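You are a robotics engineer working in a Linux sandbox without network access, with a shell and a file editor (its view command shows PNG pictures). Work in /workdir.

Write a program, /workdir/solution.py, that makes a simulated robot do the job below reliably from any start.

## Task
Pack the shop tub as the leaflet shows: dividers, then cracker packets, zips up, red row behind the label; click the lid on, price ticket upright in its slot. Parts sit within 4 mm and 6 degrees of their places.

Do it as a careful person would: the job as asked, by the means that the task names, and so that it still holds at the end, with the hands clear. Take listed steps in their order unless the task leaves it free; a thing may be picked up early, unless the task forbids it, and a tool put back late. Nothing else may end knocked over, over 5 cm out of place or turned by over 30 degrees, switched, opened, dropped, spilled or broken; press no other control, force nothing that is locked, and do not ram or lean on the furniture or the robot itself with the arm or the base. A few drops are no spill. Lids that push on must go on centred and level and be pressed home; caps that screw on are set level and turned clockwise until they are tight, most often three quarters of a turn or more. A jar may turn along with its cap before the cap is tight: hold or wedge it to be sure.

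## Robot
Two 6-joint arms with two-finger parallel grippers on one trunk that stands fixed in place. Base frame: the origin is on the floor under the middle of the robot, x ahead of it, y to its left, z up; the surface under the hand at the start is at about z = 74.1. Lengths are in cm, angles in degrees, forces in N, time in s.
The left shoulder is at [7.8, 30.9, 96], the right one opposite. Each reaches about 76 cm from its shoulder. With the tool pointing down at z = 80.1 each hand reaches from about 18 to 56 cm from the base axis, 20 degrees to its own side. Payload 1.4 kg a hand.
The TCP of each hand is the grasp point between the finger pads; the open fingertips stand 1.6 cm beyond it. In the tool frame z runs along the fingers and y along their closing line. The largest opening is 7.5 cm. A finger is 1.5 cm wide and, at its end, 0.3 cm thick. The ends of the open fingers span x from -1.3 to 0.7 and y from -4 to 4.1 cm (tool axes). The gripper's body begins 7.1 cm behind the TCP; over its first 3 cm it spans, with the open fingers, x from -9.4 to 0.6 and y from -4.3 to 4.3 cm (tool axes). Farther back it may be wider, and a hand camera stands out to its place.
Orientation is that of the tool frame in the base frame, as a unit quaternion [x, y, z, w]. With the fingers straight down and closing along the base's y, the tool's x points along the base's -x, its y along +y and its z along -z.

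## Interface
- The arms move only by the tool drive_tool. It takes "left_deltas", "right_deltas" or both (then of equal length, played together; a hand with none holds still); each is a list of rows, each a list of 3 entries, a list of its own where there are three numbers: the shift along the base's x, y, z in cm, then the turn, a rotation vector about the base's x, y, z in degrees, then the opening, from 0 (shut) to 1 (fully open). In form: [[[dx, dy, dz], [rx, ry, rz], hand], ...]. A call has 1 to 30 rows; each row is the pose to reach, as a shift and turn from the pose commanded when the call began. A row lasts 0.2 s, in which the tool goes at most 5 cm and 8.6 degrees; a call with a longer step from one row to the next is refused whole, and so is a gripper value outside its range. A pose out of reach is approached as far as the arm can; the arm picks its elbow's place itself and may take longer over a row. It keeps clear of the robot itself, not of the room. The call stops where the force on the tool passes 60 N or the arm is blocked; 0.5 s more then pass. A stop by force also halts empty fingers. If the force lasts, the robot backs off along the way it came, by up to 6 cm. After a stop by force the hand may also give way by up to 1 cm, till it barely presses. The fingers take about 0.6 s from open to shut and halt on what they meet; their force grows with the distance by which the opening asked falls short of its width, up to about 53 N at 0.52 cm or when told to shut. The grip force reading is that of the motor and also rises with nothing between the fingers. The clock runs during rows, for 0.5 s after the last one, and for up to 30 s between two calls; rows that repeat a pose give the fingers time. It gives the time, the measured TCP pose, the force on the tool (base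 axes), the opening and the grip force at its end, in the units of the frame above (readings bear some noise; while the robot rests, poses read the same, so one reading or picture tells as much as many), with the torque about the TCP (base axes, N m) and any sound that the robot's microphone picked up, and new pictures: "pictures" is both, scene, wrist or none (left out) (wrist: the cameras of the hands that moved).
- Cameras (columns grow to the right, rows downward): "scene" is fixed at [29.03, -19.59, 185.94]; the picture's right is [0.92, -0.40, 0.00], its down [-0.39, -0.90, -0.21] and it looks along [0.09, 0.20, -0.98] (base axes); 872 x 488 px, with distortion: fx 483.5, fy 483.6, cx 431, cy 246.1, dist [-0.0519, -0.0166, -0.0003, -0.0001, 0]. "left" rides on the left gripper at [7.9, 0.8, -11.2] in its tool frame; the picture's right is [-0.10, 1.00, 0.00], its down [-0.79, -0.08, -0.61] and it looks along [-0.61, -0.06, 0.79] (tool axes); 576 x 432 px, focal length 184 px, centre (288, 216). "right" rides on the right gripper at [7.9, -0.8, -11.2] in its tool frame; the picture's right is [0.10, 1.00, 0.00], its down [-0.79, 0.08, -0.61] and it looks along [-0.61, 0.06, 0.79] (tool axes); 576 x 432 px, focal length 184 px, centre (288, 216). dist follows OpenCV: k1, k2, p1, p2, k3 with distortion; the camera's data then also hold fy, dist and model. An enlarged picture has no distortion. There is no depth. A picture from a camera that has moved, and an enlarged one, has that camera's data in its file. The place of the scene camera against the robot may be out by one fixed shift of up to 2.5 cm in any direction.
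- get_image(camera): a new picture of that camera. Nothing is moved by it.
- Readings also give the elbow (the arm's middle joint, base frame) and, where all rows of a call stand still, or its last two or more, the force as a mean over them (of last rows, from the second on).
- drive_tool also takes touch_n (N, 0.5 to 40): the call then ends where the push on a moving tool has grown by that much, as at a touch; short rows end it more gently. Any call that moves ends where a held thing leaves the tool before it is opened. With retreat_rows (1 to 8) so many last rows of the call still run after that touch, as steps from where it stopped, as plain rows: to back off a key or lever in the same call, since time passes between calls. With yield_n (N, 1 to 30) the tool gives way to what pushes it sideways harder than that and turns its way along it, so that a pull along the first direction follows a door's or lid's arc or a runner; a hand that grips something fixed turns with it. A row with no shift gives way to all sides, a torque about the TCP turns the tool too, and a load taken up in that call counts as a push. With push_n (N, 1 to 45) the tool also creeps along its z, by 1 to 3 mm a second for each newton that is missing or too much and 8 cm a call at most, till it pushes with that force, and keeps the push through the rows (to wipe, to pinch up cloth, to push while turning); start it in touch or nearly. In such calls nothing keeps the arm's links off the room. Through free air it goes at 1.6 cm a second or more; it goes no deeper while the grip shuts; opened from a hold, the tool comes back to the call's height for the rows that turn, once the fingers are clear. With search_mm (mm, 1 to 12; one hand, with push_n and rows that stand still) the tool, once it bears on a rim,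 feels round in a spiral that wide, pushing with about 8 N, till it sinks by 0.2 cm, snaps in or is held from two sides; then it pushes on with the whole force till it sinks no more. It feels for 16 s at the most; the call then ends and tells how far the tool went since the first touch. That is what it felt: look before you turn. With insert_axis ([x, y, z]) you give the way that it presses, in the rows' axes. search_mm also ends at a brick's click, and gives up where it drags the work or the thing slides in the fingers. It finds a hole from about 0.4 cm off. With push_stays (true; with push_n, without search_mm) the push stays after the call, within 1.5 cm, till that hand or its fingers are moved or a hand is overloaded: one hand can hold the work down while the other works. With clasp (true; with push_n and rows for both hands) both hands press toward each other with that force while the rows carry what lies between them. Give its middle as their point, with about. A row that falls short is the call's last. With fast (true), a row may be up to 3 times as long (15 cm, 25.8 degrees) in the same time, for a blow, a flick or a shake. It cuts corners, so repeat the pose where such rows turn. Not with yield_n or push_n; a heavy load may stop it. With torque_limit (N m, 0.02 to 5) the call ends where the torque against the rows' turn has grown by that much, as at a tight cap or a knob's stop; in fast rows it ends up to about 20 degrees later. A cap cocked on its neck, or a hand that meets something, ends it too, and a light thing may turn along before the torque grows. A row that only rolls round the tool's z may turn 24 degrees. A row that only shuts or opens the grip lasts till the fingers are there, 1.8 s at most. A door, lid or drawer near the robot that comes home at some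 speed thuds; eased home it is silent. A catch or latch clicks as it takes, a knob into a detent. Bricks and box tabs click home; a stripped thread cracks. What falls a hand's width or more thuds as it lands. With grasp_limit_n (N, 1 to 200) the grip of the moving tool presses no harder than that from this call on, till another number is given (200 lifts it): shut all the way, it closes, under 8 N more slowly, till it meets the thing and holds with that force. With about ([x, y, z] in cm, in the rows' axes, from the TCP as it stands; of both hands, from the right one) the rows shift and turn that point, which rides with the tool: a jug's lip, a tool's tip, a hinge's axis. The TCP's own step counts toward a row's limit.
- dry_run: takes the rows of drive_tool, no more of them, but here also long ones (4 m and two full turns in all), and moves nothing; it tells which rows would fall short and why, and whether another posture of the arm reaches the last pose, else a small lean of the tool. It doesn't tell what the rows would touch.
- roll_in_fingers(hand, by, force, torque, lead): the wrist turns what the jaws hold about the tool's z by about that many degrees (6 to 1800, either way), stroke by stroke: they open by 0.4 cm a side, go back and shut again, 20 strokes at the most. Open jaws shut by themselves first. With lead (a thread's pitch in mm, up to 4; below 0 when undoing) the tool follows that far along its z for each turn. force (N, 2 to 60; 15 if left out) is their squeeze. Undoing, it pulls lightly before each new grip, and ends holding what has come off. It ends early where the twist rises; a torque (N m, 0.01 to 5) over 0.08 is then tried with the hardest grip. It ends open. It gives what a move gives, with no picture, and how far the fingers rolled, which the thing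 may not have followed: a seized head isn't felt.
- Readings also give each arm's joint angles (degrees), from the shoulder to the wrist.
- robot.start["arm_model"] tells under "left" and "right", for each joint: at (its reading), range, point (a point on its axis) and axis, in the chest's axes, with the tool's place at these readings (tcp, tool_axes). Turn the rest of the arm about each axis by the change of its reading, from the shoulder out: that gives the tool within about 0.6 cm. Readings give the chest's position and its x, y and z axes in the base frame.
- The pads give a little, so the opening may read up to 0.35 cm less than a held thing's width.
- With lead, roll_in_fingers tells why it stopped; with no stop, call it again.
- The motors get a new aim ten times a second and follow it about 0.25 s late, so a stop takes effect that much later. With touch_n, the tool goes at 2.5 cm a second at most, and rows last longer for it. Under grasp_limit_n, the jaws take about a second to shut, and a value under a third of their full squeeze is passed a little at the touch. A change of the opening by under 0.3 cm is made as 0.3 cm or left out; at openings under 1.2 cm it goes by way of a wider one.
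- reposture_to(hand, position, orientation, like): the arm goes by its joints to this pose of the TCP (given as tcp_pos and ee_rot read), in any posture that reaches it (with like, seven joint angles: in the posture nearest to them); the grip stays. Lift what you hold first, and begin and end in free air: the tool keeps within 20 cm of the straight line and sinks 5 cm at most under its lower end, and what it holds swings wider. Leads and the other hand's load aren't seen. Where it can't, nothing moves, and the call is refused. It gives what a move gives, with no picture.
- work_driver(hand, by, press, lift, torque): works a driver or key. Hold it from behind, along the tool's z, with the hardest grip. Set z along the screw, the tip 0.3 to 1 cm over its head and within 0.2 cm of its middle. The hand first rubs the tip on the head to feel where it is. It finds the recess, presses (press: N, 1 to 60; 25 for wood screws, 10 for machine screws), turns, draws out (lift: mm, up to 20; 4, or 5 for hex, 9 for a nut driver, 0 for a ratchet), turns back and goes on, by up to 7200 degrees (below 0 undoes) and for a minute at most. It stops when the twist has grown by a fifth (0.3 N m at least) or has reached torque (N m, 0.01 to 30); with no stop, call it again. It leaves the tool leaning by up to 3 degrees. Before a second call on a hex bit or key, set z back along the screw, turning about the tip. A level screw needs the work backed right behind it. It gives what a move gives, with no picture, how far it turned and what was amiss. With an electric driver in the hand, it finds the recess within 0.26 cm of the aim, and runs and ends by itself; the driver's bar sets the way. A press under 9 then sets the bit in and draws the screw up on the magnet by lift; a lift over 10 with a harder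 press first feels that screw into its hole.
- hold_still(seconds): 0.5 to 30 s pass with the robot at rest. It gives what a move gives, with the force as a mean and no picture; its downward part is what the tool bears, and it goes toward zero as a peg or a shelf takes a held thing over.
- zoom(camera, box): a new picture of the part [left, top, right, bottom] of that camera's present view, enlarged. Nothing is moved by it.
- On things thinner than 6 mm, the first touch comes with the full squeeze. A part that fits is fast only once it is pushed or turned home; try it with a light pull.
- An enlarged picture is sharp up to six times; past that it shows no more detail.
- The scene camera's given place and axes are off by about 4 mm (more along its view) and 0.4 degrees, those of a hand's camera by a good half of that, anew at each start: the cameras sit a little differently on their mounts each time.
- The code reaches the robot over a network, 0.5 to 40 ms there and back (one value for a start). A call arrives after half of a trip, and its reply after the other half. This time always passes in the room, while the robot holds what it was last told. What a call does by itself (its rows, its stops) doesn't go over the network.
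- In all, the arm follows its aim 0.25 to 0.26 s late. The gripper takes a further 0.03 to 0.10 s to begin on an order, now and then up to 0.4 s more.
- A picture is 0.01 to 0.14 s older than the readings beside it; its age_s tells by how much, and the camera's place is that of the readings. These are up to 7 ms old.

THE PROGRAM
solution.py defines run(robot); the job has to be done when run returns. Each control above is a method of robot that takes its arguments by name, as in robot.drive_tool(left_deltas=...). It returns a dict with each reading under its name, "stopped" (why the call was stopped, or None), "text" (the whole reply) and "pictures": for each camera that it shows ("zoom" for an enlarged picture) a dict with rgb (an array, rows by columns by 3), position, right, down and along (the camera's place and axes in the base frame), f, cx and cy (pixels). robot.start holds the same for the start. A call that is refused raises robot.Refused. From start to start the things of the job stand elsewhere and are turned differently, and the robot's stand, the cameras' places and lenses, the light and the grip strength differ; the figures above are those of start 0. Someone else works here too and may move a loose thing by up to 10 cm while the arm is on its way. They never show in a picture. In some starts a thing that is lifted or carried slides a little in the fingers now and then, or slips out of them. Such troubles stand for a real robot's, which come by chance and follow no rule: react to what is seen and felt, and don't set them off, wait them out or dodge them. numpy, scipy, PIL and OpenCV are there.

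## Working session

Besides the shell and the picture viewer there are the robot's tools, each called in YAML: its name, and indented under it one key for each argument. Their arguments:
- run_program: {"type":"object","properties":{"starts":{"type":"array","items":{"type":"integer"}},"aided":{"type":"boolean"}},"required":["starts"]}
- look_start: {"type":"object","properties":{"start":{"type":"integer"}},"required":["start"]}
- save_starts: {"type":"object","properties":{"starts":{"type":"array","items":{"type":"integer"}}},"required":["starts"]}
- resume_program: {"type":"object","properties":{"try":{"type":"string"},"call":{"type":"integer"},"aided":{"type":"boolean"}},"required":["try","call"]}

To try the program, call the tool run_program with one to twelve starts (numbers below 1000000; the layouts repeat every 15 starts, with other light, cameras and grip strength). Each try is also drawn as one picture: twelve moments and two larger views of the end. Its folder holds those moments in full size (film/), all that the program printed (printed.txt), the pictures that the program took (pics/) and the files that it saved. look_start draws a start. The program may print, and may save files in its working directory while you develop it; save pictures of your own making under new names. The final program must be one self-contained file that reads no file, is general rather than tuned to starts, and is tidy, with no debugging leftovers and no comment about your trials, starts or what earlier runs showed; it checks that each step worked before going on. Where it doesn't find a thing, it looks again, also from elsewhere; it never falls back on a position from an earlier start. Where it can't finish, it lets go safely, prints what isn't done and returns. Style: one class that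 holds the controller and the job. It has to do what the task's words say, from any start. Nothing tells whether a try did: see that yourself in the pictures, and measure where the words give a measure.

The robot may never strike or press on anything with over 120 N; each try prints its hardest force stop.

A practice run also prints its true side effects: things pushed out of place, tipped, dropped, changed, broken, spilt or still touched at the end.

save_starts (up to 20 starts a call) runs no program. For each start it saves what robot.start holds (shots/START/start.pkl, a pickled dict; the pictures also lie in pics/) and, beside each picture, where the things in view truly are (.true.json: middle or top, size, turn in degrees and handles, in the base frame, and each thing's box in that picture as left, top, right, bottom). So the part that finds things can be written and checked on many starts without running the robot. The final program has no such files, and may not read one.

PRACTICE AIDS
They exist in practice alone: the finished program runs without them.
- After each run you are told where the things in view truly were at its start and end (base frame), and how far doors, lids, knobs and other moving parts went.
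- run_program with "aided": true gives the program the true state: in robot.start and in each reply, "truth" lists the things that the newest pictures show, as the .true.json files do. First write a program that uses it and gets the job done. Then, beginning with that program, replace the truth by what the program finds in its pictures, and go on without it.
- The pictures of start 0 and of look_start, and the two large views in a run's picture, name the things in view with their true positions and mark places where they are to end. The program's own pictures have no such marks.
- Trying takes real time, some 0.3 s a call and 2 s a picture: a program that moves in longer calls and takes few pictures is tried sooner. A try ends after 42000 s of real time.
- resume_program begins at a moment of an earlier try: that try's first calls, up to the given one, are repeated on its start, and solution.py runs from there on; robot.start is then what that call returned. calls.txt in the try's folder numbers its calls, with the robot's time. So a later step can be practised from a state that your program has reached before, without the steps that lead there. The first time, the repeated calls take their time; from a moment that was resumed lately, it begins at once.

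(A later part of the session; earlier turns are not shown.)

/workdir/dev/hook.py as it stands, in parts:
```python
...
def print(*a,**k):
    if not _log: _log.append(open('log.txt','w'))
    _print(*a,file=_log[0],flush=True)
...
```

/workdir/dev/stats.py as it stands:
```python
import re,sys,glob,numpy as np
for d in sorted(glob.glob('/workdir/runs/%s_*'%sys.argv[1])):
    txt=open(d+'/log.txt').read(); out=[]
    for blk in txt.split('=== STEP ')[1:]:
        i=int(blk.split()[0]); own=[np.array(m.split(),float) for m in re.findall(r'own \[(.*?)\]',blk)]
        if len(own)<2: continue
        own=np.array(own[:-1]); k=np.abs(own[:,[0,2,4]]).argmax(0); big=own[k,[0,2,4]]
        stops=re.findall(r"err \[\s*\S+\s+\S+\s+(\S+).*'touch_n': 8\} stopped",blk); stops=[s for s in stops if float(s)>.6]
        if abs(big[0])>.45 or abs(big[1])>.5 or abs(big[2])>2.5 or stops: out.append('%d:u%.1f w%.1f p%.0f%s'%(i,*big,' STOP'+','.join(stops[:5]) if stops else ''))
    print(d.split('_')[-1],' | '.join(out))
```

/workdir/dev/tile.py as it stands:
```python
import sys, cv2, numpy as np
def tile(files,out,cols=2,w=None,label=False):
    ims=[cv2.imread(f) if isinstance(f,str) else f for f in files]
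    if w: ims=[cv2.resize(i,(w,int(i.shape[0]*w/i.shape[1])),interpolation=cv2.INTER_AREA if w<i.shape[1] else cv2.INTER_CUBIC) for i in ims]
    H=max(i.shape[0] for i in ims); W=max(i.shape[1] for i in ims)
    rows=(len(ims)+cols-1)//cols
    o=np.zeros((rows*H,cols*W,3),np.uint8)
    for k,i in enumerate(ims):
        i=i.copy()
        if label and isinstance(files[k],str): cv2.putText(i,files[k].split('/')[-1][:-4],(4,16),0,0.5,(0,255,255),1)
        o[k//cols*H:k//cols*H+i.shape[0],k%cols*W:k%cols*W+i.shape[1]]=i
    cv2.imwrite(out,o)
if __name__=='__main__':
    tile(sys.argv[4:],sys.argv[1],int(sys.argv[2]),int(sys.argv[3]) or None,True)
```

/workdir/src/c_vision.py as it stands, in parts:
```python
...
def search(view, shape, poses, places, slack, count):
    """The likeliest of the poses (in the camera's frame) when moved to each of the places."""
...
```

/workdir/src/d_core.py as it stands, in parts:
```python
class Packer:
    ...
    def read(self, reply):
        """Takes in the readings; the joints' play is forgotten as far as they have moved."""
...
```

run_program:
  starts: [12,24,22,23,26,29,30,31,32,33,34,35]

```text
start 12: the program ran to its end; ended at 517 s after 387 calls; force stops 0; side effects: shop bag red is still touched; picture: runs/041_start12/film.png
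truly, at the start (base frame, cm): shop tub middle [52.6, 11.1, 79.6], turned -80.0 degrees; red cracker packet middle [53.4, -13.5, 79.6], turned -93.0 degrees; red cracker packet middle [63.2, -7.2, 79.6], turned -93.0 degrees; red cracker packet middle [48.3, -20.1, 79.6], turned -93.0 degrees; orange cracker packet middle [48.9, -6.6, 79.6], turned -93.0 degrees; orange cracker packet middle [62.6, -20.7, 79.6], turned -93.0 degrees; orange cracker packet middle [58.1, -13.7, 79.6], turned -93.0 degrees; green cracker packet middle [58.4, -7.0, 79.6], turned -93.0 degrees; green cracker packet middle [48.6, -13.3, 79.6], turned -93.0 degrees; green cracker packet middle [57.8, -20.5, 79.6], turned -93.0 degrees; white cracker packet middle [62.9, -14.0, 79.6], turned -93.0 degrees; white cracker packet middle [53.7, -6.8, 79.6], turned -93.0 degrees; white cracker packet middle [53.1, -20.3, 79.6], turned -93.0 degrees; short divider middle [38.2, 49.0, 78.1], turned -87.0 degrees; short divider middle [40.7, 49.1, 78.1], turned -87.0 degrees; long divider middle [43.1, 49.2, 78.1], turned -87.0 degrees
truly, at the end (base frame, cm): shop tub middle [36.8, -0.7, 79.6], turned -91.0 degrees; red cracker packet middle [32.4, -0.7, 79.4], turned -91.0 degrees; red cracker packet middle [35.3, -2.0, 94.7], turned -104.0 degrees; red cracker packet middle [32.3, -6.6, 79.4], turned -90.0 degrees; orange cracker packet middle [43.5, -11.8, 79.6], turned -114.0 degrees; orange cracker packet middle [51.2, -29.9, 79.6], turned -113.0 degrees; orange cracker packet middle [49.5, -21.8, 79.6], turned -113.0 degrees; green cracker packet middle [52.2, -15.6, 79.6], turned -113.0 degrees; green cracker packet middle [40.8, -18.0, 79.6], turned -114.0 degrees; green cracker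 packet middle [46.8, -27.9, 79.6], turned -113.0 degrees; white cracker packet middle [53.9, -23.7, 79.6], turned -113.0 degrees; white cracker packet middle [47.9, -13.7, 79.6], turned -113.0 degrees; white cracker packet middle [42.5, -26.1, 79.6], turned -113.0 degrees; short divider middle [36.8, -3.7, 77.9], turned 179.0 degrees; short divider middle [36.8, 2.4, 77.9], turned 179.0 degrees; long divider middle [39.6, -0.8, 77.9], turned -91.0 degrees
SETBACK step 9 OutOfReach('the tray is out of reach')
SETBACK step 9 OutOfReach('the tray is out of reach')
SETBACK step 9 Setback('the red packet does not go into its place')
GAVE UP at 9 red packet
done t 516 pics 169
real 734 s

start 24: the program ran to its end; ended at 509 s after 332 calls; force stops 0; side effects: none; picture: runs/041_start24/film.png
truly, at the start (base frame, cm): shop tub middle [57.0, -10.2, 78.5], turned -76.0 degrees; red cracker packet middle [47.0, -38.2, 78.5], turned -68.0 degrees; red cracker packet middle [53.6, -28.0, 78.5], turned -68.0 degrees; red cracker packet middle [45.0, -46.7, 78.5], turned -68.0 degrees; orange cracker packet middle [39.7, -33.5, 78.5], turned -68.0 degrees; orange cracker packet middle [58.9, -41.1, 78.5], turned -68.0 degrees; orange cracker packet middle [51.6, -36.4, 78.5], turned -68.0 degrees; green cracker packet middle [49.0, -29.8, 78.5], turned -68.0 degrees; green cracker packet middle [42.4, -40.1, 78.5], turned -68.0 degrees; green cracker packet middle [54.2, -43.0, 78.5], turned -68.0 degrees; white cracker packet middle [56.2, -34.5, 78.5], turned -68.0 degrees; white cracker packet middle [44.3, -31.7, 78.5], turned -68.0 degrees; white cracker packet middle [49.6, -44.8, 78.5], turned -68.0 degrees; short divider middle [50.4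, 17.6, 76.8], turned -126.0 degrees; short divider middle [52.5, 16.1, 76.8], turned -126.0 degrees; long divider middle [54.6, 14.6, 76.8], turned -126.0 degrees
truly, at the end (base frame, cm): shop tub middle [36.3, -1.2, 78.5], turned -89.0 degrees; red cracker packet middle [32.0, -7.5, 78.3], turned 90.0 degrees; red cracker packet middle [31.9, -1.2, 78.3], turned 90.0 degrees; red cracker packet middle [45.4, -46.7, 78.5], turned -68.0 degrees; orange cracker packet middle [39.7, -33.5, 78.5], turned -68.0 degrees; orange cracker packet middle [58.9, -41.1, 78.5], turned -68.0 degrees; orange cracker packet middle [51.6, -36.4, 78.5], turned -68.0 degrees; green cracker packet middle [49.0, -29.8, 78.5], turned -68.0 degrees; green cracker packet middle [42.4, -40.1, 78.5], turned -68.0 degrees; green cracker packet middle [54.2, -43.0, 78.5], turned -68.0 degrees; white cracker packet middle [56.2, -34.5, 78.5], turned -68.0 degrees; white cracker packet middle [44.3, -31.7, 78.5], turned -68.0 degrees; white cracker packet middle [49.6, -44.8, 78.5], turned -68.0 degrees; short divider middle [36.4, -4.3, 76.6], turned 1.0 degrees; short divider middle [36.4, 2.1, 76.6], turned 1.0 degrees; long divider middle [39.4, -1.1, 76.6], turned -90.0 degrees
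SLIP at step 7 t 334.5 [ 45.09 -44.49  85.24 -65.4 ] h 11.6
  found in tray [ 45.   -45.3   74.29 -68.42] v 90
SLIP at step 7 t 376.4 [32.72 -7.45 84.19 90.38] h 10.5
  found in tub [ 32.57  -7.37  74.04 -89.6 ] v 102
SETBACK step 7 Setback('the red packet could not be taken')
SETBACK step 9 ValueError('min() iterable argument is empty')
mpt
    return step()
  File "solution.py", line 1481, in logged
    try: return step()
                ~~~~^^
  File "solution.py", line 1312, in set_packet
    packet = min(waiting, key=lambda packet: (packet.parent is self.tray, packet.home[1][1, 3]))
ValueError: min() iterable argument is empty

real 600 s

start 22: the program ran to its end; ended at 229 s after 150 calls; force stops 0; side effects: none; picture: runs/041_start22/film.png
truly, at the start (base frame, cm): shop tub middle [51.4, 5.0, 78.2], turned -84.0 degrees; red cracker packet middle [43.1, -22.9, 78.2], turned -105.0 degrees; red cracker packet middle [54.0, -18.8, 78.2], turned -105.0 degrees; red cracker packet middle [36.8, -28.1, 78.2], turned -105.0 degrees; orange cracker packet middle [40.3, -15.1, 78.2], turned -105.0 degrees; orange cracker packet middle [50.6, -31.8, 78.2], turned -105.0 degrees; orange cracker packet middle [47.7, -24.1, 78.2], turned -105.0 degrees; green cracker packet middle [49.5, -17.6, 78.2], turned -105.0 degrees; green cracker packet middle [38.6, -21.6, 78.2], turned -105.0 degrees; green cracker packet middle [46.0, -30.6, 78.2], turned -105.0 degrees; white cracker packet middle [52.3, -25.3, 78.2], turned -105.0 degrees; white cracker packet middle [44.9, -16.4, 78.2], turned -105.0 degrees; white cracker packet middle [41.4, -29.4, 78.2], turned -105.0 degrees; short divider middle [40.0, 38.5, 76.7], turned -85.0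 degrees; short divider middle [42.5, 38.7, 76.7], turned -85.0 degrees; long divider middle [44.9, 39.0, 76.7], turned -85.0 degrees
truly, at the end (base frame, cm): shop tub middle [36.7, 0.1, 78.2], turned -87.0 degrees; red cracker packet middle [43.1, -22.9, 78.2], turned -105.0 degrees; red cracker packet middle [54.0, -18.8, 78.2], turned -105.0 degrees; red cracker packet middle [36.8, -28.1, 78.2], turned -105.0 degrees; orange cracker packet middle [40.3, -15.1, 78.2], turned -105.0 degrees; orange cracker packet middle [50.6, -31.8, 78.2], turned -105.0 degrees; orange cracker packet middle [47.7, -24.1, 78.2], turned -105.0 degrees; green cracker packet middle [49.5, -17.6, 78.2], turned -105.0 degrees; green cracker packet middle [38.6, -21.6, 78.2], turned -105.0 degrees; green cracker packet middle [46.0, -30.6, 78.2], turned -105.0 degrees; white cracker packet middle [52.3, -25.3, 78.2], turned -105.0 degrees; white cracker packet middle [44.9, -16.4, 78.2], turned -105.0 degrees; white cracker packet middle [41.4, -29.4, 78.2], turned -105.0 degrees; short divider middle [34.6, 2.9, 74.0], turned -92.0 degrees; short divider middle [42.5, 38.7, 76.7], turned -85.0 degrees; long divider middle [45.0, 39.0, 76.7], turned -85.0 degrees
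SLIP at step 2 t 135.7 [37.62  2.52 86.3  -5.6 ] h 12.7
  found in short divider [  32.9    10.69   73.62 -178.94] v 36
SETBACK step 2 Setback('the short divider was not found')
SETBACK step 2 Setback('the short divider was not found')
SETBACK step 2 Setback('the short divider was not found')
GAVE UP at 2 short divider
done t 229 pics 84
real 291 s

start 23: the program ran to its end; ended at 589 s after 428 calls; force stops 0; side effects: shop bag red is still touched; picture: runs/041_start23/film.png
truly, at the start (base frame, cm): shop tub middle [53.6, -8.3, 78.6], turned -115.0 degrees; red cracker packet middle [47.3, -33.0, 78.6], turned -92.0 degrees; red cracker packet middle [57.4, -26.5, 78.6], turned -92.0 degrees; red cracker packet middle [42.2, -39.7, 78.6], turned -92.0 degrees; orange cracker packet middle [42.8, -25.9, 78.6], turned -92.0 degrees; orange cracker packet middle [56.8, -40.3, 78.6], turned -92.0 degrees; orange cracker packet middle [52.2, -33.2, 78.6], turned -92.0 degrees; green cracker packet middle [52.5, -26.3, 78.6], turned -92.0 degrees; green cracker packet middle [42.5, -32.8, 78.6], turned -92.0 degrees; green cracker packet middle [51.9, -40.1, 78.6], turned -92.0 degrees; white cracker packet middle [57.1, -33.4, 78.6], turned -92.0 degrees; white cracker packet middle [47.6, -26.1, 78.6], turned -92.0 degrees; white cracker packet middle [47.0, -39.9, 78.6], turned -92.0 degrees; short divider middle [55.2, 31.1, 77.0], turned -123.0 degrees; short divider middle [57.3, 29.7, 77.0], turned -123.0 degrees; long divider middle [59.4, 28.3, 77.0], turned -123.0 degrees
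truly, at the end (base frame, cm): shop tub middle [37.6, -0.6, 78.6], turned -90.0 degrees; red cracker packet middle [32.6, -6.8, 88.5], turned -91.0 degrees; red cracker packet middle [57.4, -26.5, 78.6], turned -92.0 degrees; red cracker packet middle [33.4, -6.5, 78.4], turned -90.0 degrees; orange cracker packet middle [42.8, -25.9, 78.6], turned -92.0 degrees; orange cracker packet middle [56.8, -40.3, 78.6], turned -92.0 degrees; orange cracker packet middle [52.2, -33.2, 78.6], turned -92.0 degrees; green cracker packet middle [52.5, -26.3, 78.6], turned -92.0 degrees; green cracker packet middle [42.5, -32.8, 78.6], turned -92.0 degrees; green cracker packet middle [51.9, -40.1, 78.6], turned -92.0 degrees; white cracker packet middle [57.1, -33.4, 78.6], turned -92.0 degrees; white cracker packet middle [47.6, -26.1, 78.6], turned -92.0 degrees; white cracker packet middle [47.0, -39.9, 78.6], turned -92.0 degrees; short divider middle [37.6, -3.7, 76.8], turned 180.0 degrees; short divider middle [37.6, 2.5, 76.8], turned 180.0 degrees; long divider middle [40.5, -0.6, 76.8], turned 90.0 degrees
SLIP at step 7 t 328.2 [ 32.82  -7.44  84.47 -91.89] h 10.5
  found in tub [ 32.78  -7.35  74.34 -91.22] v 91
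SETBACK step 7 Setback('the red packet could not be taken')
SETBACK step 7 Setback('the red packet does not go into its place')
SETBACK step 7 Setback('the red packet does not go into its place')
GAVE UP at 7 red packet
done t 590 pics 190
real 849 s

start 26: the program ran to its end; ended at 793 s after 602 calls; force stops 0; side effects: none; picture: runs/041_start26/film.png
truly, at the start (base frame, cm): shop tub middle [54.2, 1.6, 77.8], turned -74.0 degrees; red cracker packet middle [50.9, -23.7, 77.8], turned -105.0 degrees; red cracker packet middle [61.6, -19.6, 77.8], turned -105.0 degrees; red cracker packet middle [44.8, -28.9, 77.8], turned -105.0 degrees; orange cracker packet middle [48.1, -16.1, 77.8], turned -105.0 degrees; orange cracker packet middle [58.3, -32.4, 77.8], turned -105.0 degrees; orange cracker packet middle [55.4, -24.9, 77.8], turned -105.0 degrees; green cracker packet middle [57.1, -18.5, 77.8], turned -105.0 degrees; green cracker packet middle [46.4, -22.5, 77.8], turned -105.0 degrees; green cracker packet middle [53.8, -31.3, 77.8], turned -105.0 degrees; white cracker packet middle [60.0, -26.0, 77.8], turned -105.0 degrees; white cracker packet middle [52.6, -17.3, 77.8], turned -105.0 degrees; white cracker packet middle [49.3, -30.1, 77.8], turned -105.0 degrees; short divider middle [36.8, 26.3, 76.3], turned -71.0 degrees; short divider middle [39.1, 27.0, 76.3], turned -71.0 degrees; long divider middle [41.4, 27.8, 76.3], turned -71.0 degrees
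truly, at the end (base frame, cm): shop tub middle [37.9, -0.2, 77.8], turned -89.0 degrees; red cracker packet middle [33.6, -0.2, 77.6], turned -89.0 degrees; red cracker packet middle [33.6, 5.7, 77.6], turned -89.0 degrees; red cracker packet middle [33.9, -6.2, 77.6], turned -89.0 degrees; orange cracker packet middle [36.6, -6.2, 77.6], turned -89.0 degrees; orange cracker packet middle [36.4, 5.7, 77.6], turned -89.0 degrees; orange cracker packet middle [36.4, -0.2, 77.6], turned -89.0 degrees; green cracker packet middle [39.5, -6.1, 77.6], turned -89.0 degrees; green cracker packet middle [39.2, 5.8, 77.6], turned -89.0 degrees; white cracker packet middle [42.0, 5.8, 77.6], turned -89.0 degrees; white cracker packet middle [42.2, -6.0, 77.6], turned -89.0 degrees; white cracker packet middle [42.2, -0.2, 77.6], turned -89.0 degrees; short divider middle [37.9, -3.1, 76.1], turned 1.0 degrees; short divider middle [37.9, 2.8, 76.1], turned 1.0 degrees; long divider middle [40.7, -0.2, 76.1], turned -89.0 degrees; long divider middle [37.9, -0.2, 76.1], turned -89.0 degrees
SLIP at step 17 t 624.2 [  42.77  -32.36   79.31 -105.33] h 5.7
  found in tray [  42.86  -32.27   74.17 -105.31] v 218
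done t 793 pics 268
real 980 s

start 29: the program ran to its end; ended at 805 s after 585 calls; force stops 0; side effects: none; picture: runs/041_start29/film.png
truly, at the start (base frame, cm): shop tub middle [56.4, -9.2, 78.4], turned -86.0 degrees; red cracker packet middle [49.9, -40.4, 78.4], turned -99.0 degrees; red cracker packet middle [60.3, -35.2, 78.4], turned -99.0 degrees; red cracker packet middle [44.1, -46.3, 78.4], turned -99.0 degrees; orange cracker packet middle [46.3, -33.0, 78.4], turned -99.0 degrees; orange cracker packet middle [58.2, -48.6, 78.4], turned -99.0 degrees; orange cracker packet middle [54.6, -41.2, 78.4], turned -99.0 degrees; green cracker packet middle [55.6, -34.5, 78.4], turned -99.0 degrees; green cracker packet middle [45.2, -39.7, 78.4], turned -99.0 degrees; green cracker packet middle [53.5, -47.8, 78.4], turned -99.0 degrees; white cracker packet middle [59.3, -41.9, 78.4], turned -99.0 degrees; white cracker packet middle [51.0, -33.8, 78.4], turned -99.0 degrees; white cracker packet middle [48.8, -47.1, 78.4], turned -99.0 degrees; short divider middle [43.4, 23.3, 76.9], turned -79.0 degrees; short divider middle [45.8, 23.7, 76.9], turned -79.0 degrees; long divider middle [48.3, 24.2, 76.9], turned -79.0 degrees
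truly, at the end (base frame, cm): shop tub middle [37.9, -1.3, 78.4], turned -89.0 degrees; red cracker packet middle [33.6, -1.3, 78.3], turned -89.0 degrees; red cracker packet middle [33.5, 4.8, 78.3], turned -89.0 degrees; red cracker packet middle [33.6, -7.4, 78.3], turned -89.0 degrees; orange cracker packet middle [36.7, -7.3, 78.3], turned -89.0 degrees; green cracker packet middle [39.4, -1.3, 78.3], turned -90.0 degrees; green cracker packet middle [39.4, -7.3, 78.3], turned -90.0 degrees; white cracker packet middle [42.3, 4.8, 78.3], turned -89.0 degrees; white cracker packet middle [42.3, -7.3, 78.3], turned -89.0 degrees; short divider middle [37.9, -4.3, 76.7], turned 1.0 degrees; short divider middle [37.9, 1.8, 76.7], turned 1.0 degrees; long divider middle [40.8, -1.3, 76.7], turned -90.0 degrees; long divider middle [37.9, -1.3, 76.7], turned -89.0 degrees; long divider middle [35.0, -1.3, 76.7], turned -90.0 degrees; price ticket middle [37.9, -1.2, 86.6], turned -89.0 degrees; shop tub lid middle [37.9, -1.3, 84.0], turned -89.0 degrees
done t 805 pics 255
real 1002 s

start 30: the program ran to its end; ended at 887 s after 645 calls; force stops 0; side effects: none; picture: runs/041_start30/film.png
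truly, at the start (base frame, cm): shop tub middle [52.2, 3.5, 78.8], turned -78.0 degrees; red cracker packet middle [49.8, -26.6, 78.8], turned -62.0 degrees; red cracker packet middle [55.0, -16.4, 78.8], turned -62.0 degrees; red cracker packet middle [48.8, -34.6, 78.8], turned -62.0 degrees; orange cracker packet middle [42.7, -22.9, 78.8], turned -62.0 degrees; orange cracker packet middle [61.1, -28.1, 78.8], turned -62.0 degrees; orange cracker packet middle [53.9, -24.4, 78.8], turned -62.0 degrees; green cracker packet middle [50.9, -18.6, 78.8], turned -62.0 degrees; green cracker packet middle [45.7, -28.7, 78.8], turned -62.0 degrees; green cracker packet middle [57.0, -30.3, 78.8], turned -62.0 degrees; white cracker packet middle [58.0, -22.3, 78.8], turned -62.0 degrees; white cracker packet middle [46.8, -20.8, 78.8], turned -62.0 degrees; white cracker packet middle [52.9, -32.4, 78.8], turned -62.0 degrees; short divider middle [42.7, 33.9, 77.2], turned -127.0 degrees; short divider middle [44.6, 32.5, 77.2], turned -127.0 degrees; long divider middle [46.5, 31.0, 77.2], turned -127.0 degrees
truly, at the end (base frame, cm): shop tub middle [37.0, -0.4, 78.8], turned -90.0 degrees; red cracker packet middle [32.7, -0.4, 78.6], turned 90.0 degrees; red cracker packet middle [32.8, 5.3, 78.6], turned 90.0 degrees; red cracker packet middle [32.7, -6.5, 78.6], turned 90.0 degrees; orange cracker packet middle [35.6, -6.5, 78.6], turned 90.0 degrees; orange cracker packet middle [35.6, 5.3, 78.6], turned 90.0 degrees; orange cracker packet middle [35.7, -0.4, 78.6], turned 90.0 degrees; green cracker packet middle [38.3, -0.5, 78.6], turned 90.0 degrees; green cracker packet middle [38.5, -6.4, 78.6], turned 90.0 degrees; green cracker packet middle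 [38.5, 5.3, 78.6], turned 90.0 degrees; white cracker packet middle [41.3, 5.3, 78.6], turned 90.0 degrees; white cracker packet middle [41.2, -6.4, 78.6], turned 90.0 degrees; white cracker packet middle [41.2, -0.5, 78.6], turned 90.0 degrees; short divider middle [37.0, -3.4, 77.0], turned 180.0 degrees; short divider middle [37.0, 2.5, 77.0], turned 180.0 degrees; long divider middle [39.9, -0.4, 77.0], turned 90.0 degrees
SETBACK step 18 Setback("a place is out of the right arm's reach")
done t 887 pics 287
real 1086 s

start 31: the program ran to its end; ended at 772 s after 649 calls; force stops 0; side effects: shop bag green is still touched; picture: runs/041_start31/film.png
truly, at the start (base frame, cm): shop tub middle [57.2, 0.9, 78.8], turned -120.0 degrees; red cracker packet middle [51.0, -24.9, 78.8], turned -131.0 degrees; red cracker packet middle [62.4, -26.0, 78.8], turned -131.0 degrees; red cracker packet middle [43.1, -26.9, 78.8], turned -131.0 degrees; orange cracker packet middle [51.8, -16.9, 78.8], turned -131.0 degrees; orange cracker packet middle [53.7, -36.1, 78.8], turned -131.0 degrees; orange cracker packet middle [54.5, -28.0, 78.8], turned -131.0 degrees; green cracker packet middle [58.8, -23.0, 78.8], turned -131.0 degrees; green cracker packet middle [47.4, -21.9, 78.8], turned -131.0 degrees; green cracker packet middle [50.2, -33.0, 78.8], turned -131.0 degrees; white cracker packet middle [58.1, -31.0, 78.8], turned -131.0 degrees; white cracker packet middle [55.3, -19.9, 78.8], turned -131.0 degrees; white cracker packet middle [46.7, -30.0, 78.8], turned -131.0 degrees; short divider middle [49.9, 27.1, 77.3], turned -83.0 degrees; short divider middle [52.3, 27.4, 77.3], turned -83.0 degrees; long divider middle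 [54.7, 27.6, 77.3], turned -83.0 degrees
truly, at the end (base frame, cm): shop tub middle [37.6, -1.6, 78.8], turned -91.0 degrees; red cracker packet middle [33.3, -1.5, 78.6], turned -91.0 degrees; red cracker packet middle [33.3, 4.4, 78.6], turned -91.0 degrees; red cracker packet middle [33.3, -7.4, 78.6], turned -91.0 degrees; orange cracker packet middle [36.1, -7.5, 78.6], turned -91.0 degrees; orange cracker packet middle [36.0, 4.2, 78.6], turned -91.0 degrees; orange cracker packet middle [36.1, -1.7, 78.6], turned -91.0 degrees; green cracker packet middle [38.4, -8.0, 95.7], turned -100.0 degrees; green cracker packet middle [38.9, -7.9, 78.6], turned -85.0 degrees; green cracker packet middle [50.2, -33.0, 78.8], turned -131.0 degrees; white cracker packet middle [58.1, -31.0, 78.8], turned -131.0 degrees; white cracker packet middle [55.3, -19.9, 78.8], turned -131.0 degrees; white cracker packet middle [46.7, -30.0, 78.8], turned -131.0 degrees; short divider middle [37.5, -4.6, 77.1], turned -1.0 degrees; short divider middle [37.7, 1.4, 77.1], turned -1.0 degrees; long divider middle [40.4, -1.6, 77.1], turned -91.0 degrees
SETBACK step 14 Setback('the green packet does not go into its place')
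SETBACK step 14 Setback('the green packet does not go into its place')
SETBACK step 14 Setback('the green packet does not go into its place')
GAVE UP at 14 green packet
done t 772 pics 302
real 1104 s

start 32: the program ran to its end; ended at 896 s after 616 calls; force stops 0; side effects: none; picture: runs/041_start32/film.png
truly, at the start (base frame, cm): shop tub middle [53.9, -7.1, 79.5], turned -110.0 degrees; red cracker packet middle [47.9, -34.3, 79.5], turned -65.0 degrees; red cracker packet middle [53.6, -24.0, 79.5], turned -65.0 degrees; red cracker packet middle [46.5, -42.4, 79.5], turned -65.0 degrees; orange cracker packet middle [40.7, -30.2, 79.5], turned -65.0 degrees; orange cracker packet middle [59.4, -36.3, 79.5], turned -65.0 degrees; orange cracker packet middle [52.2, -32.2, 79.5], turned -65.0 degrees; green cracker packet middle [49.3, -26.1, 79.5], turned -65.0 degrees; green cracker packet middle [43.6, -36.3, 79.5], turned -65.0 degrees; green cracker packet middle [55.1, -38.3, 79.5], turned -65.0 degrees; white cracker packet middle [56.5, -30.2, 79.5], turned -65.0 degrees; white cracker packet middle [45.0, -28.1, 79.5], turned -65.0 degrees; white cracker packet middle [50.8, -40.4, 79.5], turned -65.0 degrees; short divider middle [48.8, 22.9, 78.0], turned -97.0 degrees; short divider middle [51.2, 22.6, 78.0], turned -97.0 degrees; long divider middle [53.7, 22.3, 78.0], turned -97.0 degrees
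truly, at the end (base frame, cm): shop tub middle [37.4, -1.2, 79.5], turned -91.0 degrees; red cracker packet middle [33.1, -1.3, 79.4], turned 90.0 degrees; red cracker packet middle [33.2, 4.9, 79.4], turned 90.0 degrees; red cracker packet middle [33.0, -7.2, 79.4], turned 90.0 degrees; orange cracker packet middle [35.8, -7.3, 79.4], turned 90.0 degrees; green cracker packet middle [39.0, -1.3, 79.4], turned 90.0 degrees; green cracker packet middle [38.7, -7.4, 79.4], turned 90.0 degrees; white cracker packet middle [41.9, 4.8, 79.4], turned 89.0 degrees; white cracker packet middle [41.5, -7.4, 79.4], turned 90.0 degrees; short divider middle [37.3, -4.3, 77.8], turned -1.0 degrees; short divider middle [37.4, 1.8, 77.8], turned 0.0 degrees; long divider middle [40.3, -1.3, 77.8], turned -91.0 degrees; long divider middle [37.4, -1.2, 77.8], turned -91.0 degrees; long divider middle [34.5, -1.2, 77.8], turned -90.0 degrees; price ticket middle [37.3, -1.2, 87.8], turned -90.0 degrees; shop tub lid middle [37.4, -1.2, 85.1], turned 89.0 degrees
done t 896 pics 252
real 1050 s

start 33: the program ran to its end; ended at 716 s after 537 calls; force stops 0; side effects: none; picture: runs/041_start33/film.png
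truly, at the start (base frame, cm): shop tub middle [57.9, 5.0, 78.4], turned -95.0 degrees; red cracker packet middle [50.2, -17.9, 78.4], turned -96.0 degrees; red cracker packet middle [60.8, -12.0, 78.4], turned -96.0 degrees; red cracker packet middle [44.5, -24.4, 78.4], turned -96.0 degrees; orange cracker packet middle [46.0, -10.4, 78.4], turned -96.0 degrees; orange cracker packet middle [59.3, -26.0, 78.4], turned -96.0 degrees; orange cracker packet middle [55.1, -18.5, 78.4], turned -96.0 degrees; green cracker packet middle [55.9, -11.5, 78.4], turned -96.0 degrees; green cracker packet middle [45.3, -17.4, 78.4], turned -96.0 degrees; green cracker packet middle [54.4, -25.5, 78.4], turned -96.0 degrees; white cracker packet middle [60.1, -19.0, 78.4], turned -96.0 degrees; white cracker packet middle [51.0, -10.9, 78.4], turned -96.0 degrees; white cracker packet middle [49.5, -24.9, 78.4], turned -96.0 degrees; short divider middle [45.9, 32.4, 76.8], turned -118.0 degrees; short divider middle [48.2, 31.2, 76.8], turned -118.0 degrees; long divider middle [50.4, 30.0, 76.8], turned -118.0 degrees
truly, at the end (base frame, cm): shop tub middle [36.3, 2.8, 78.4], turned -83.0 degrees; red cracker packet middle [31.7, 2.1, 78.2], turned -83.0 degrees; red cracker packet middle [31.2, 8.5, 78.2], turned -83.0 degrees; red cracker packet middle [32.5, -4.3, 78.2], turned -83.0 degrees; orange cracker packet middle [35.6, -3.8, 78.2], turned -83.0 degrees; orange cracker packet middle [34.1, 8.8, 78.2], turned -83.0 degrees; orange cracker packet middle [34.8, 2.6, 78.2], turned -83.0 degrees; green cracker packet middle [37.7, 2.8, 78.2], turned -83.0 degrees; green cracker packet middle [38.6, -3.3, 78.2], turned -83.0 degrees; green cracker packet middle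 [37.1, 9.1, 78.2], turned -83.0 degrees; white cracker packet middle [40.0, 9.7, 78.2], turned -83.0 degrees; white cracker packet middle [41.6, -3.1, 78.2], turned -82.0 degrees; white cracker packet middle [40.8, 3.3, 78.2], turned -82.0 degrees; short divider middle [36.6, -0.4, 76.6], turned -173.0 degrees; short divider middle [35.8, 5.9, 76.6], turned -173.0 degrees; long divider middle [39.2, 3.2, 76.6], turned -83.0 degrees
SETBACK step 20 OutOfReach('the lid is out of reach')
SETBACK step 20 OutOfReach('the lid is out of reach')
SETBACK step 20 OutOfReach('the lid is out of reach')
GAVE UP at 20 lid
done t 715 pics 241
real 923 s

start 34: the program ran to its end; ended at 811 s after 563 calls; force stops 0; side effects: none; picture: runs/041_start34/film.png
truly, at the start (base frame, cm): shop tub middle [53.6, -2.4, 78.6], turned -71.0 degrees; red cracker packet middle [53.7, -30.5, 78.6], turned -60.0 degrees; red cracker packet middle [58.5, -19.9, 78.6], turned -60.0 degrees; orange cracker packet middle [46.3, -27.1, 78.6], turned -60.0 degrees; orange cracker packet middle [65.3, -31.5, 78.6], turned -60.0 degrees; orange cracker packet middle [57.8, -28.1, 78.6], turned -60.0 degrees; green cracker packet middle [54.5, -22.3, 78.6], turned -60.0 degrees; green cracker packet middle [49.7, -32.9, 78.6], turned -60.0 degrees; green cracker packet middle [61.2, -33.9, 78.6], turned -60.0 degrees; white cracker packet middle [61.9, -25.7, 78.6], turned -60.0 degrees; white cracker packet middle [50.4, -24.7, 78.6], turned -60.0 degrees; white cracker packet middle [57.1, -36.3, 78.6], turned -60.0 degrees; short divider middle [42.9, 23.7, 77.1], turned -74.0 degrees; short divider middle [45.3, 24.4, 77.1], turned -74.0 degrees; long divider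 middle [47.7, 25.1, 77.1], turned -74.0 degrees; long divider middle [50.0, 25.8, 77.1], turned -74.0 degrees
truly, at the end (base frame, cm): shop tub middle [38.0, -0.3, 78.6], turned -88.0 degrees; red cracker packet middle [33.7, -0.5, 78.4], turned 92.0 degrees; red cracker packet middle [33.6, 5.6, 78.4], turned 92.0 degrees; red cracker packet middle [33.9, -6.5, 78.4], turned 92.0 degrees; orange cracker packet middle [36.8, -6.4, 78.4], turned 92.0 degrees; orange cracker packet middle [36.4, 5.7, 78.4], turned 92.0 degrees; orange cracker packet middle [36.7, -0.3, 78.4], turned 92.0 degrees; green cracker packet middle [39.3, -0.2, 78.4], turned 92.0 degrees; green cracker packet middle [39.6, -6.2, 78.4], turned 92.0 degrees; green cracker packet middle [39.2, 5.8, 78.4], turned 92.0 degrees; white cracker packet middle [50.5, 2.8, 74.9], turned 145.0 degrees; white cracker packet middle [42.5, -6.2, 78.4], turned 92.0 degrees; white cracker packet middle [42.3, -0.2, 78.4], turned 92.0 degrees; short divider middle [38.1, -3.3, 76.9], turned 2.0 degrees; short divider middle [38.0, 2.7, 76.9], turned 2.0 degrees; long divider middle [40.9, -0.3, 76.9], turned -89.0 degrees
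SLIP at step 18 t 763.7 [43.25  0.52 86.51 72.44] h 12.4
  found in tub [ 41.42   5.56  74.42 -88.32] v 230
SETBACK step 18 Setback('the white packet could not be taken')
SETBACK step 18 ValueError('min() iterable argument is empty')
mpt
    return step()
  File "solution.py", line 1481, in logged
    try: return step()
                ~~~~^^
  File "solution.py", line 1312, in set_packet
    packet = min(waiting, key=lambda packet: (packet.parent is self.tray, packet.home[1][1, 3]))
ValueError: min() iterable argument is empty

real 973 s

start 35: the program ran to its end; ended at 872 s after 620 calls; force stops 0; side effects: none; picture: runs/041_start35/film.png
truly, at the start (base frame, cm): shop tub middle [56.7, -12.3, 79.4], turned -128.0 degrees; red cracker packet middle [40.5, -39.0, 79.4], turned -72.0 degrees; red cracker packet middle [47.8, -29.2, 79.4], turned -72.0 degrees; red cracker packet middle [37.9, -47.2, 79.4], turned -72.0 degrees; orange cracker packet middle [33.6, -33.8, 79.4], turned -72.0 degrees; orange cracker packet middle [52.2, -42.7, 79.4], turned -72.0 degrees; orange cracker packet middle [45.3, -37.5, 79.4], turned -72.0 degrees; green cracker packet middle [43.1, -30.7, 79.4], turned -72.0 degrees; green cracker packet middle [35.8, -40.5, 79.4], turned -72.0 degrees; green cracker packet middle [47.4, -44.2, 79.4], turned -72.0 degrees; white cracker packet middle [50.0, -35.9, 79.4], turned -72.0 degrees; white cracker packet middle [38.4, -32.2, 79.4], turned -72.0 degrees; white cracker packet middle [42.7, -45.7, 79.4], turned -72.0 degrees; short divider middle [46.0, 25.1, 77.7], turned -128.0 degrees; short divider middle [48.1, 23.5, 77.7], turned -128.0 degrees; long divider middle [50.1, 21.9, 77.7],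 turned -128.0 degrees
truly, at the end (base frame, cm): shop tub middle [37.2, -0.5, 79.4], turned -89.0 degrees; red cracker packet middle [32.7, -0.6, 79.2], turned 90.0 degrees; red cracker packet middle [32.5, 5.8, 79.2], turned 90.0 degrees; red cracker packet middle [32.7, -6.9, 79.2], turned 91.0 degrees; orange cracker packet middle [35.7, -6.8, 79.2], turned 90.0 degrees; green cracker packet middle [38.7, -6.8, 79.2], turned 90.0 degrees; white cracker packet middle [41.8, -6.8, 79.2], turned 91.0 degrees; short divider middle [37.2, -3.7, 77.5], turned -180.0 degrees; short divider middle [37.1, 2.7, 77.5], turned -180.0 degrees; long divider middle [40.2, -0.4, 77.5], turned 91.0 degrees; long divider middle [37.2, -0.5, 77.5], turned 91.0 degrees; long divider middle [34.1, -0.5, 77.5], turned -90.0 degrees; price ticket middle [37.2, -0.5, 87.9], turned 91.0 degrees; shop tub lid middle [37.2, -0.5, 85.1], turned -89.0 degrees; bag rack middle [42.9, -38.2, 76.2], turned -72.0 degrees; divider stand middle [49.1, 22.7, 75.3], turned -128.0 degrees
done t 872 pics 270
real 1044 s
```

```bash
cd /workdir && for r in 24 22 23 26 34; do echo "#### $r"; python3 - $r <<'E'
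import sys,re
L=open('/workdir/runs/041_start%s/log.txt'%sys.argv[1]).read().split('\n')
for i,l in enumerate(L):
    if l.startswith('SLIP'):
        j=max(k for k in range(i) if 'grasp_limit' in L[k])
        for m in L[j-1:i+1]: print(re.sub(r' err \[.*?\]','',m)[:130])
        print('   ',[re.search(r'in (\w+)',m).group(1) for m in L[i:i+30] if 'File' in m],[m for m in L[i:i+30] if 'Slipped:' in m], re.sub(r' err \[.*?\]','',next(m for m in L[i:] if m.startswith('t'))))
E
done
```

```text
#### 24
t329.6 r [ 45.   -45.34  83.73] w 2.38 F [ 0.2  0.3 -0.1] {'touch_n': 12}  
t331.5 r [ 45.02 -45.42  83.62] w 0.16 F [ 1.4 -0.5  2.8] {'grasp_limit_n': 12}  
t333.1 r [ 44.98 -45.46  90.56] w 0.16 F [-0.9  0.5 -0.8]   
SLIP at step 7 t 334.5 [ 45.09 -44.49  85.24 -65.4 ] h 11.6
    ['insert', 'carry', 'travel', 'drive', 'drive'] ['<run_path>.Slipped: a thing slipped out of the right hand'] t335.8 r [ 44.95 -44.62 100.73] w 0.0 F [ 1.2 -1.2  0.8]   
t358.3 r [ 45.19 -45.28  84.09] w 2.38 F [-1.7  1.2  3.9] {'touch_n': 12}  
t360.2 r [ 45.56 -45.25  84.16] w 0.04 F [1.6 0.5 6.3] {'grasp_limit_n': 12}  
t361.8 r [ 45.17 -45.2   90.6 ] w 0.0 F [ 1.  -0.4 -0.8]   
t369.2 r [32.66 -7.52 94.16] w 0.0 F [ 0.2 -0.2  1.2]   
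t371.3 r [32.56 -7.28 94.11] w 0.0 F [0.8 0.3 0.7]   
  v092 l track tub ok sc 0.94 n 179 sur 4.3 d [-0.43 -0.11 -0.44 -0.35  0.42  0.25] f 530
  v092 l track red packet FAIL sc 0.24 n 8 sur 0.1 d [-0.07 -0.01  0.06 -0.02  0.05  0.01] f 530
t374.2 r [32.7  -7.39 93.66] w 0.0 F [-0.4  0.8 -0.1] {'touch_n': 8}  
  v093 l track tub ok sc 0.94 n 179 sur 0.0 d [ 0.    0.   -0.   -0.01 -0.01 -0.01] f 530
  v093 l track red packet FAIL sc 0.05 n 3 sur 0.0 d [ 0.03 -0.05  0.02 -0.09 -0.04  0.02] f 530
  v094 r track tub ok sc 0.92 n 112 sur 5.1 d [-0.32 -0.25  0.2  -0.22  0.6   0.01] f 442
  v094 r JOLT red packet ok sc 0.47 n 22 sur 0.0 d [ 0.04  0.02 -0.01  0.09 -0.14 -0.08] f 442
   miss [-0.16 -0.3  -0.14 -0.47  0.35 -0.22] own [ 0.04  0.02 -0.01  0.08 -0.14 -0.07]
t376.4 r [32.67 -7.37 93.69] w 0.0 F [-0.4 -0.6 -0.7] {'touch_n': 8}  
  v095 l track tub ok sc 0.94 n 179 sur 0.0 d [ 0.    0.   -0.   -0.   -0.01 -0.01] f 530
  v095 l track red packet FAIL sc 0.04 n 2 sur 0.0 d [ 0.01  0.   -0.01  0.03 -0.11  0.01] f 530
  v096 r track tub ok sc 0.99 n 112 sur 2.0 d [-0.11 -0.08  0.03 -0.1   0.14  0.11] f 442
  v096 r track red packet FAIL sc 0.30 n 14 sur 0.1 d [-0.05 -0.02  0.03 -0.07  0.16  0.03] f 442
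   miss [-0.07 -0.12  0.01 -0.25  0.28 -0.02] own [ 0.04  0.02 -0.01  0.07 -0.14 -0.07]
SLIP at step 7 t 376.4 [32.72 -7.45 84.19 90.38] h 10.5
    ['insert', 'lower'] ['<run_path>.Slipped: the red packet is not in the hand'] t378.8 r [32.6  -7.56 99.74] w 0.0 F [-1.4 -1.7 -0.5]   
#### 22
t124.6 l [39.51 39.02 79.21] w 2.07 F [-0.4  0.1  0.8] {'touch_n': 12}  
t125.8 l [39.52 38.9  79.17] w 0.11 F [-0.7 -0.2  0.5] {'grasp_limit_n': 200}  
t127.3 l [39.55 38.99 85.93] w 0.11 F [ 0.6  0.8 -0.6]   
SLIP at step 2 t 135.7 [37.62  2.52 86.3  -5.6 ] h 12.7
    ['insert', 'carry', 'travel', 'drive', 'drive'] ['<run_path>.Slipped: a thing slipped out of the left hand'] t137.1 l [37.86  2.28 97.29] w 0.0 F [-1.   0.8 -0.6]   
#### 23
t314.0 r [ 41.41 -39.94  84.04] w 2.41 F [-1.1  0.2  0.7] {'touch_n': 12}  
t315.9 r [ 41.32 -39.94  83.93] w 0.15 F [-0.7  0.7  0. ] {'grasp_limit_n': 12}  
t317.5 r [ 41.32 -39.99  90.81] w 0.15 F [-0.3  0.3 -1. ]   
t323.0 r [32.73 -7.37 94.49] w 0.15 F [-0.3 -0.1 -0.3]   
t325.1 r [32.84 -7.3  94.48] w 0.15 F [ 0.6  0.5 -0.7]   
  v085 l track tub ok sc 0.86 n 164 sur 6.4 d [-0.53 -0.11 -0.53 -0.47  0.42  0.47] f 553
  v085 l track red packet ok sc 0.57 n 19 sur 0.7 d [-0.15  0.07  0.23  0.12  0.14  0.  ] f 553
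SLIP at step 7 t 328.2 [ 32.82  -7.44  84.47 -91.89] h 10.5
    ['insert', 'lower', 'bring', 'glide', 'drive', 'drive'] ['<run_path>.Slipped: a thing slipped out of the right hand'] t329.5 r [32.85 -7.54 99.93] w 0.0 F [-1.4 -1.3 -0.5]   
#### 26
t620.8 r [ 42.85 -32.26  83.68] w 2.37 F [-0.9 -0.4  1.3] {'touch_n': 12}  
t622.9 r [ 42.79 -32.31  83.57] w 0.07 F [-1.   0.   0.2] {'grasp_limit_n': 12}  
SLIP at step 17 t 624.2 [  42.77  -32.36   79.31 -105.33] h 5.7
    ['insert', 'carry', 'take', 'lift', 'glide', 'drive', 'drive'] ['<run_path>.Slipped: a thing slipped out of the right hand'] t625.6 r [ 42.79 -32.41  94.71] w 0.0 F [-0.4 -0.8 -0.5]   
#### 34
t753.6 r [ 53.41 -27.3   84.28] w 2.35 F [ 0.3 -0.9  0. ] {'touch_n': 12}  
t755.5 r [ 53.49 -27.27  84.16] w 0.1 F [ 0.7 -0.7  1.1] {'grasp_limit_n': 12}  
t757.0 r [ 53.58 -27.25  91.05] w 0.07 F [-0.6 -0.2 -0.2]   
SLIP at step 18 t 763.7 [43.25  0.52 86.51 72.44] h 12.4
    ['insert', 'carry', 'travel', 'drive', 'drive'] ['<run_path>.Slipped: a thing slipped out of the right hand'] t765.0 r [ 44.03   1.17 102.17] w 0.0 F [-1.3 -0.9 -1. ]   
```

```bash
cd /workdir && cat > dev/lg.sh <<'E'
#!/bin/sh
# lg.sh run step from to
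awk "/=== STEP $2 /,/=== STEP $(($2+1)) /" /workdir/runs/$1/log.txt | grep -E "^(t[0-9]|  v|   miss|SET|SLIP|#)" | sed -E 's/ err \[[^]]*\]//; s/stopped in row.*/STOP/; s/ +/ /g; s/ f [0-9]+$//; s/[{}'"'"']//g' | sed -n "${3:-1},${4:-999}p" | cut -c1-150
E
chmod +x dev/lg.sh; dev/lg.sh 041_start31 14 1 32; echo; dev/lg.sh 041_start12 9 1 48
```

```text
t564.9 r [ 59.03 -23.33 89.34] w 2.42 F [-2. 0. -1.3] 
 v194 r track tray ok sc 0.71 n 220 sur 1.2 d [ 0.03 0.03 -0.14 0. -0.11 -0.08]
t566.7 r [ 58.7 -23.57 86.54] w 2.42 F [ 1.5 -1.1 1.3] 
t568.1 r [ 59.23 -23.55 84.4 ] w 2.42 F [ 3. 0.4 -1.1] touch_n: 12 
t570.3 r [ 59.18 -23.56 84.43] w 0.1 F [-1.3 0.1 -0.2] grasp_limit_n: 12 
t571.8 r [ 59.1 -23.49 91.11] w 0.1 F [ 3.6 0.4 -0.1] 
t575.4 r [38.81 -1.19 94.89] w 0.1 F [-1.3 -0.8 -1.4] 
t577.5 r [38.81 -1.33 94.68] w 0.1 F [-0.3 -0.1 0. ] 
 v195 l JOLT tub ok sc 0.96 n 170 sur 0.2 d [-0.1 0.05 -0.01 -0.01 0. 0.16]
 v195 l track green packet ok sc 0.56 n 19 sur 0.8 d [-0.13 -0.07 -0.21 -0.17 -0.03 0.05]
t580.4 r [38.76 -1.24 94.32] w 0.1 F [1.1 1.6 0.1] touch_n: 8 
 v196 l track tub ok sc 0.95 n 173 sur 0.1 d [ 0.01 0. -0.01 -0.01 0.01 -0.01]
 v196 l track green packet ok sc 0.75 n 43 sur 0.5 d [-0.1 0.12 0.07 0.23 0.26 0.04]
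 v197 r track tub ok sc 0.93 n 126 sur 1.7 d [-0.07 0.01 0.15 0.07 0.17 -0.11]
 v197 r track green packet ok sc 0.53 n 25 sur 0.0 d [-0.02 -0.01 0.02 -0.07 0.07 -0.02]
 miss [-0.15 0.09 0.05 0.24 0.16 -0.33] own [-0.18 0. -0.01 -0.01 0.24 -0.01]
t583.4 r [38.83 -1.26 90.01] w 0.1 F [-0.4 0.2 0.1] touch_n: 8 
 v198 l track tub ok sc 0.93 n 171 sur 0.1 d [ 0. 0. -0.01 0. 0.01 -0. ]
 v199 r track tub ok sc 0.93 n 121 sur 0.6 d [ 0.09 -0.03 -0.04 -0.09 -0.06 -0.13]
 miss [-0.22 0.07 0.02 0.01 0.44 0.02] own [-0.18 0. -0.01 -0.01 0.25 -0.02]
t585.1 r [38.79 -1.34 90.04] w 0.1 F [-0.8 -0.3 -0.2] touch_n: 8 
 v200 l track tub ok sc 0.94 n 173 sur 0.0 d [ 0. 0. -0. 0. 0.01 0. ]
 v201 r track tub ok sc 0.99 n 132 sur 0.8 d [-0.06 -0.06 0.01 -0.04 0.07 0.05]
 miss [ 0.1 0.09 -0.01 0.14 -0.37 -0.04] own [-0.18 0. -0.01 -0.01 0.26 -0.02]
t587.3 r [38.81 -0.68 88.82] w 0.1 F [-0.9 -0.9 -0.4] touch_n: 8 STOP
 v202 l track tub ok sc 0.94 n 173 sur 0.0 d [ 0. 0. -0. -0. 0.01 0. ]
 v203 r track tub ok sc 0.98 n 114 sur 1.2 d [ 0.11 0.09 -0.01 0.09 -0.11 -0.09]
 miss [-1.01 0.05 4. 0.47 1.56 0.29] own [-0.18 0. -0.01 -0.01 0.26 -0.02]
t589.1 r [38.88 -1.66 94.03] w 0.1 F [1.1 0.7 0.5] 
t590.8 r [38.78 -1.31 94.76] w 0.1 F [-0.9 0.8 0.2] 
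t592.9 r [38.59 -1.32 94.72] w 0.1 F [-0.5 -0.7 -1.5] 
 v204 l track tub ok sc 0.94 n 167 sur 0.3 d [ 0.02 0. 0.01 0.01 -0.01 -0.01]

t397.7 r [ 46.94 -22.3 86.8 ] w 1.82 F [-1.6 0.1 0. ] 
 v133 r track tray ok sc 0.95 n 292 sur 2.7 d [ 0.19 -0.15 -0.28 -0.28 -0.3 0.06]
t398.9 r [ 47.03 -22.39 80.39] w 1.82 F [ 1.1 -0.2 0.7] 
t400.4 r [ 47.07 -22.25 77.73] w 1.82 F [ 0.6 -1.1 1.3] touch_n: 12 
t402.3 r [ 47.07 -22.35 77.7 ] w 0.42 F [ 0.4 -0.3 0. ] grasp_limit_n: 30 
t404.4 r [ 45.1 -25.9 77.71] w 0.42 F [ 2.2 -0.3 1.5] 
t405.5 r [ 45.04 -25.97 77.67] w 1.84 F [ 1.2 0.3 -0.7] 
t407.2 r [ 44.98 -26.08 86.69] w 1.84 F [ 0.5 -0.3 0. ] 
 v134 r track tray ok sc 0.92 n 283 sur 0.9 d [-0.06 0. -0.15 -0.17 -0.23 0.26]
SETBACK step 9 OutOfReach(the tray is out of reach)
t411.1 r [ 45.13 -25.97 86.71] w 1.84 F [-0.9 -0.9 -0.3] 
 v135 r track tray ok sc 0.92 n 282 sur 2.8 d [-0.06 -0.06 -0.06 -0.06 -0.07 0.08]
t413.0 r [ 45. -26.01 80.22] w 1.84 F [-0.6 0. 0.2] 
t414.5 r [ 45.3 -25.85 77.89] w 1.84 F [-0.3 0.6 -0.1] touch_n: 12 
t416.4 r [ 45.18 -25.79 77.73] w 0.42 F [-0.6 -0.6 -0.4] grasp_limit_n: 30 
t417.7 r [ 44.95 -25.96 77.83] w 0.42 F [-0.7 0. -0.1] 
t418.6 r [ 45.08 -25.97 77.89] w 1.84 F [-1. 0.2 0.3] 
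t420.3 r [ 45.09 -26.14 86.71] w 1.84 F [-0.4 0. 0.1] 
 v136 r track tray ok sc 0.90 n 279 sur 0.9 d [ 0.06 -0.23 -0.15 -0.17 -0.2 0.17]
SETBACK step 9 OutOfReach(the tray is out of reach)
t424.1 r [ 45.08 -25.88 86.77] w 1.84 F [ 0.1 -0.1 -0.4] 
 v137 r track tray ok sc 0.92 n 297 sur 0.9 d [-0.07 -0.01 -0. 0.01 0.01 0.09]
t425.9 r [ 45.03 -25.85 80.4 ] w 1.84 F [-0.2 -0.4 0.8] 
t427.4 r [ 44.98 -25.94 77.78] w 1.84 F [ 2.3 0.4 -0.8] touch_n: 12 
t429.5 r [ 45.01 -26.07 77.76] w 0.42 F [1.7 0.7 1.9] grasp_limit_n: 30 
t432.8 r [ 34.88 -26. 77.74] w 0.42 F [ 0.5 -0.5 1.3] 
t433.9 r [ 34.89 -25.89 77.8 ] w 1.84 F [-0.3 0.1 0.7] 
t435.7 r [ 34.79 -25.99 86.67] w 1.84 F [-0.3 -0.7 -0.2] 
 v138 r track tray ok sc 0.96 n 304 sur 0.6 d [ 0.16 0.03 -0.11 -0.23 -0.13 -0.29]
t441.1 r [ 51.3 -11.28 89.61] w 2.44 F [-0.9 -0.4 0.1] 
 v139 r track tray ok sc 0.92 n 250 sur 0.7 d [-0.19 -0.06 0.04 -0.03 0.13 0.04]
t442.5 r [ 51.3 -11.35 86.77] w 2.44 F [-0.5 0.1 -0.9] 
t443.8 r [ 51.29 -11.27 85.11] w 2.44 F [0.4 0.3 1.4] touch_n: 12 
t446.1 r [ 51.3 -11.23 85. ] w 0.04 F [0.4 0.8 2. ] grasp_limit_n: 12 
t447.7 r [ 51.46 -11.3 91.85] w 0.04 F [-0.1 -0.3 -0.9] 
t450.9 r [33.39 5.62 95.37] w 0.04 F [1.1 1. 0.5] 
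t453.0 r [33.38 5.54 95. ] w 0.04 F [-1. -1. 0.] 
 v140 l track tub FAIL sc 0.12 n 21 sur 0.0 d [ 0. -0. 0. -0. -0. -0.]
 v141 l cand 1.7s [ 32.03 0.55 74.6 -112.65] tub ok sc 0.95 n 170 sur 0.2 d [0. 0. 0. 0. 0. 0.]
 v142 l cand 0.6s [ 32.04 0.56 74.6 -112.67] tub ok sc 0.95 n 170 sur 0.3 d [0. 0. 0. 0. 0. 0.]
t459.5 r [ 27.9 -24.95 106.04] w 0.04 F [-0.9 0.1 -2. ] 
t462.8 l [35.58 9.25 89.4 ] w 2.6 F [ 0.8 -1. 0.2] 
 v143 l track tub ok sc 0.91 n 173 sur 0.5 d [ 0.05 -0.13 -0.06 -0.14 0.01 -0.03]
t464.1 l [35.67 9.23 87.12] w 2.6 F [-0.3 -0.4 0.1] 
t465.6 l [35.55 9.19 84.51] w 2.6 F [-0.3 -0.2 0.6] touch_n: 12 
t467.9 l [35.54 9.14 84.45] w 0.24 F [-1.3 -0.5 1.6] grasp_limit_n: 30 
t470.8 l [36.9 8.41 84.46] w 0.26 F [-1.9 1.7 -0.6] 
t471.9 l [36.9 8.32 84.47] w 2.56 F [ 0.3 -0.1 -0.8] 
```

```bash
cd /workdir && python3 dev/tile.py dev/t.png 3 520 runs/041_start31/o195.jpg runs/041_start31/o196.jpg runs/041_start31/o200.jpg runs/041_start31/o197.jpg runs/041_start31/o201.jpg runs/041_start31/o203.jpg; python3 dev/stats.py 041
```

```text
start12 
start22 
start23 7:u3.4 w1.3 p-24 STOP2.54,2.53,2.99,2.59,2.42
start24 
start26 
start29 
start30 18:u0.7 w-0.4 p-3 | 20:u-0.1 w-0.5 p0 | 21:u-0.4 w-0.1 p-1 STOP0.75,0.88,0.94
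start31 2:u0.2 w-1.1 p-2 STOP0.74,0.71 | 14:u3.8 w-1.5 p-13 STOP3.88,3.21
start32 
start33 
start34 
start35 20:u0.0 w-0.3 p1 STOP0.62 | 21:u-0.4 w-0.1 p-0 STOP0.85
```

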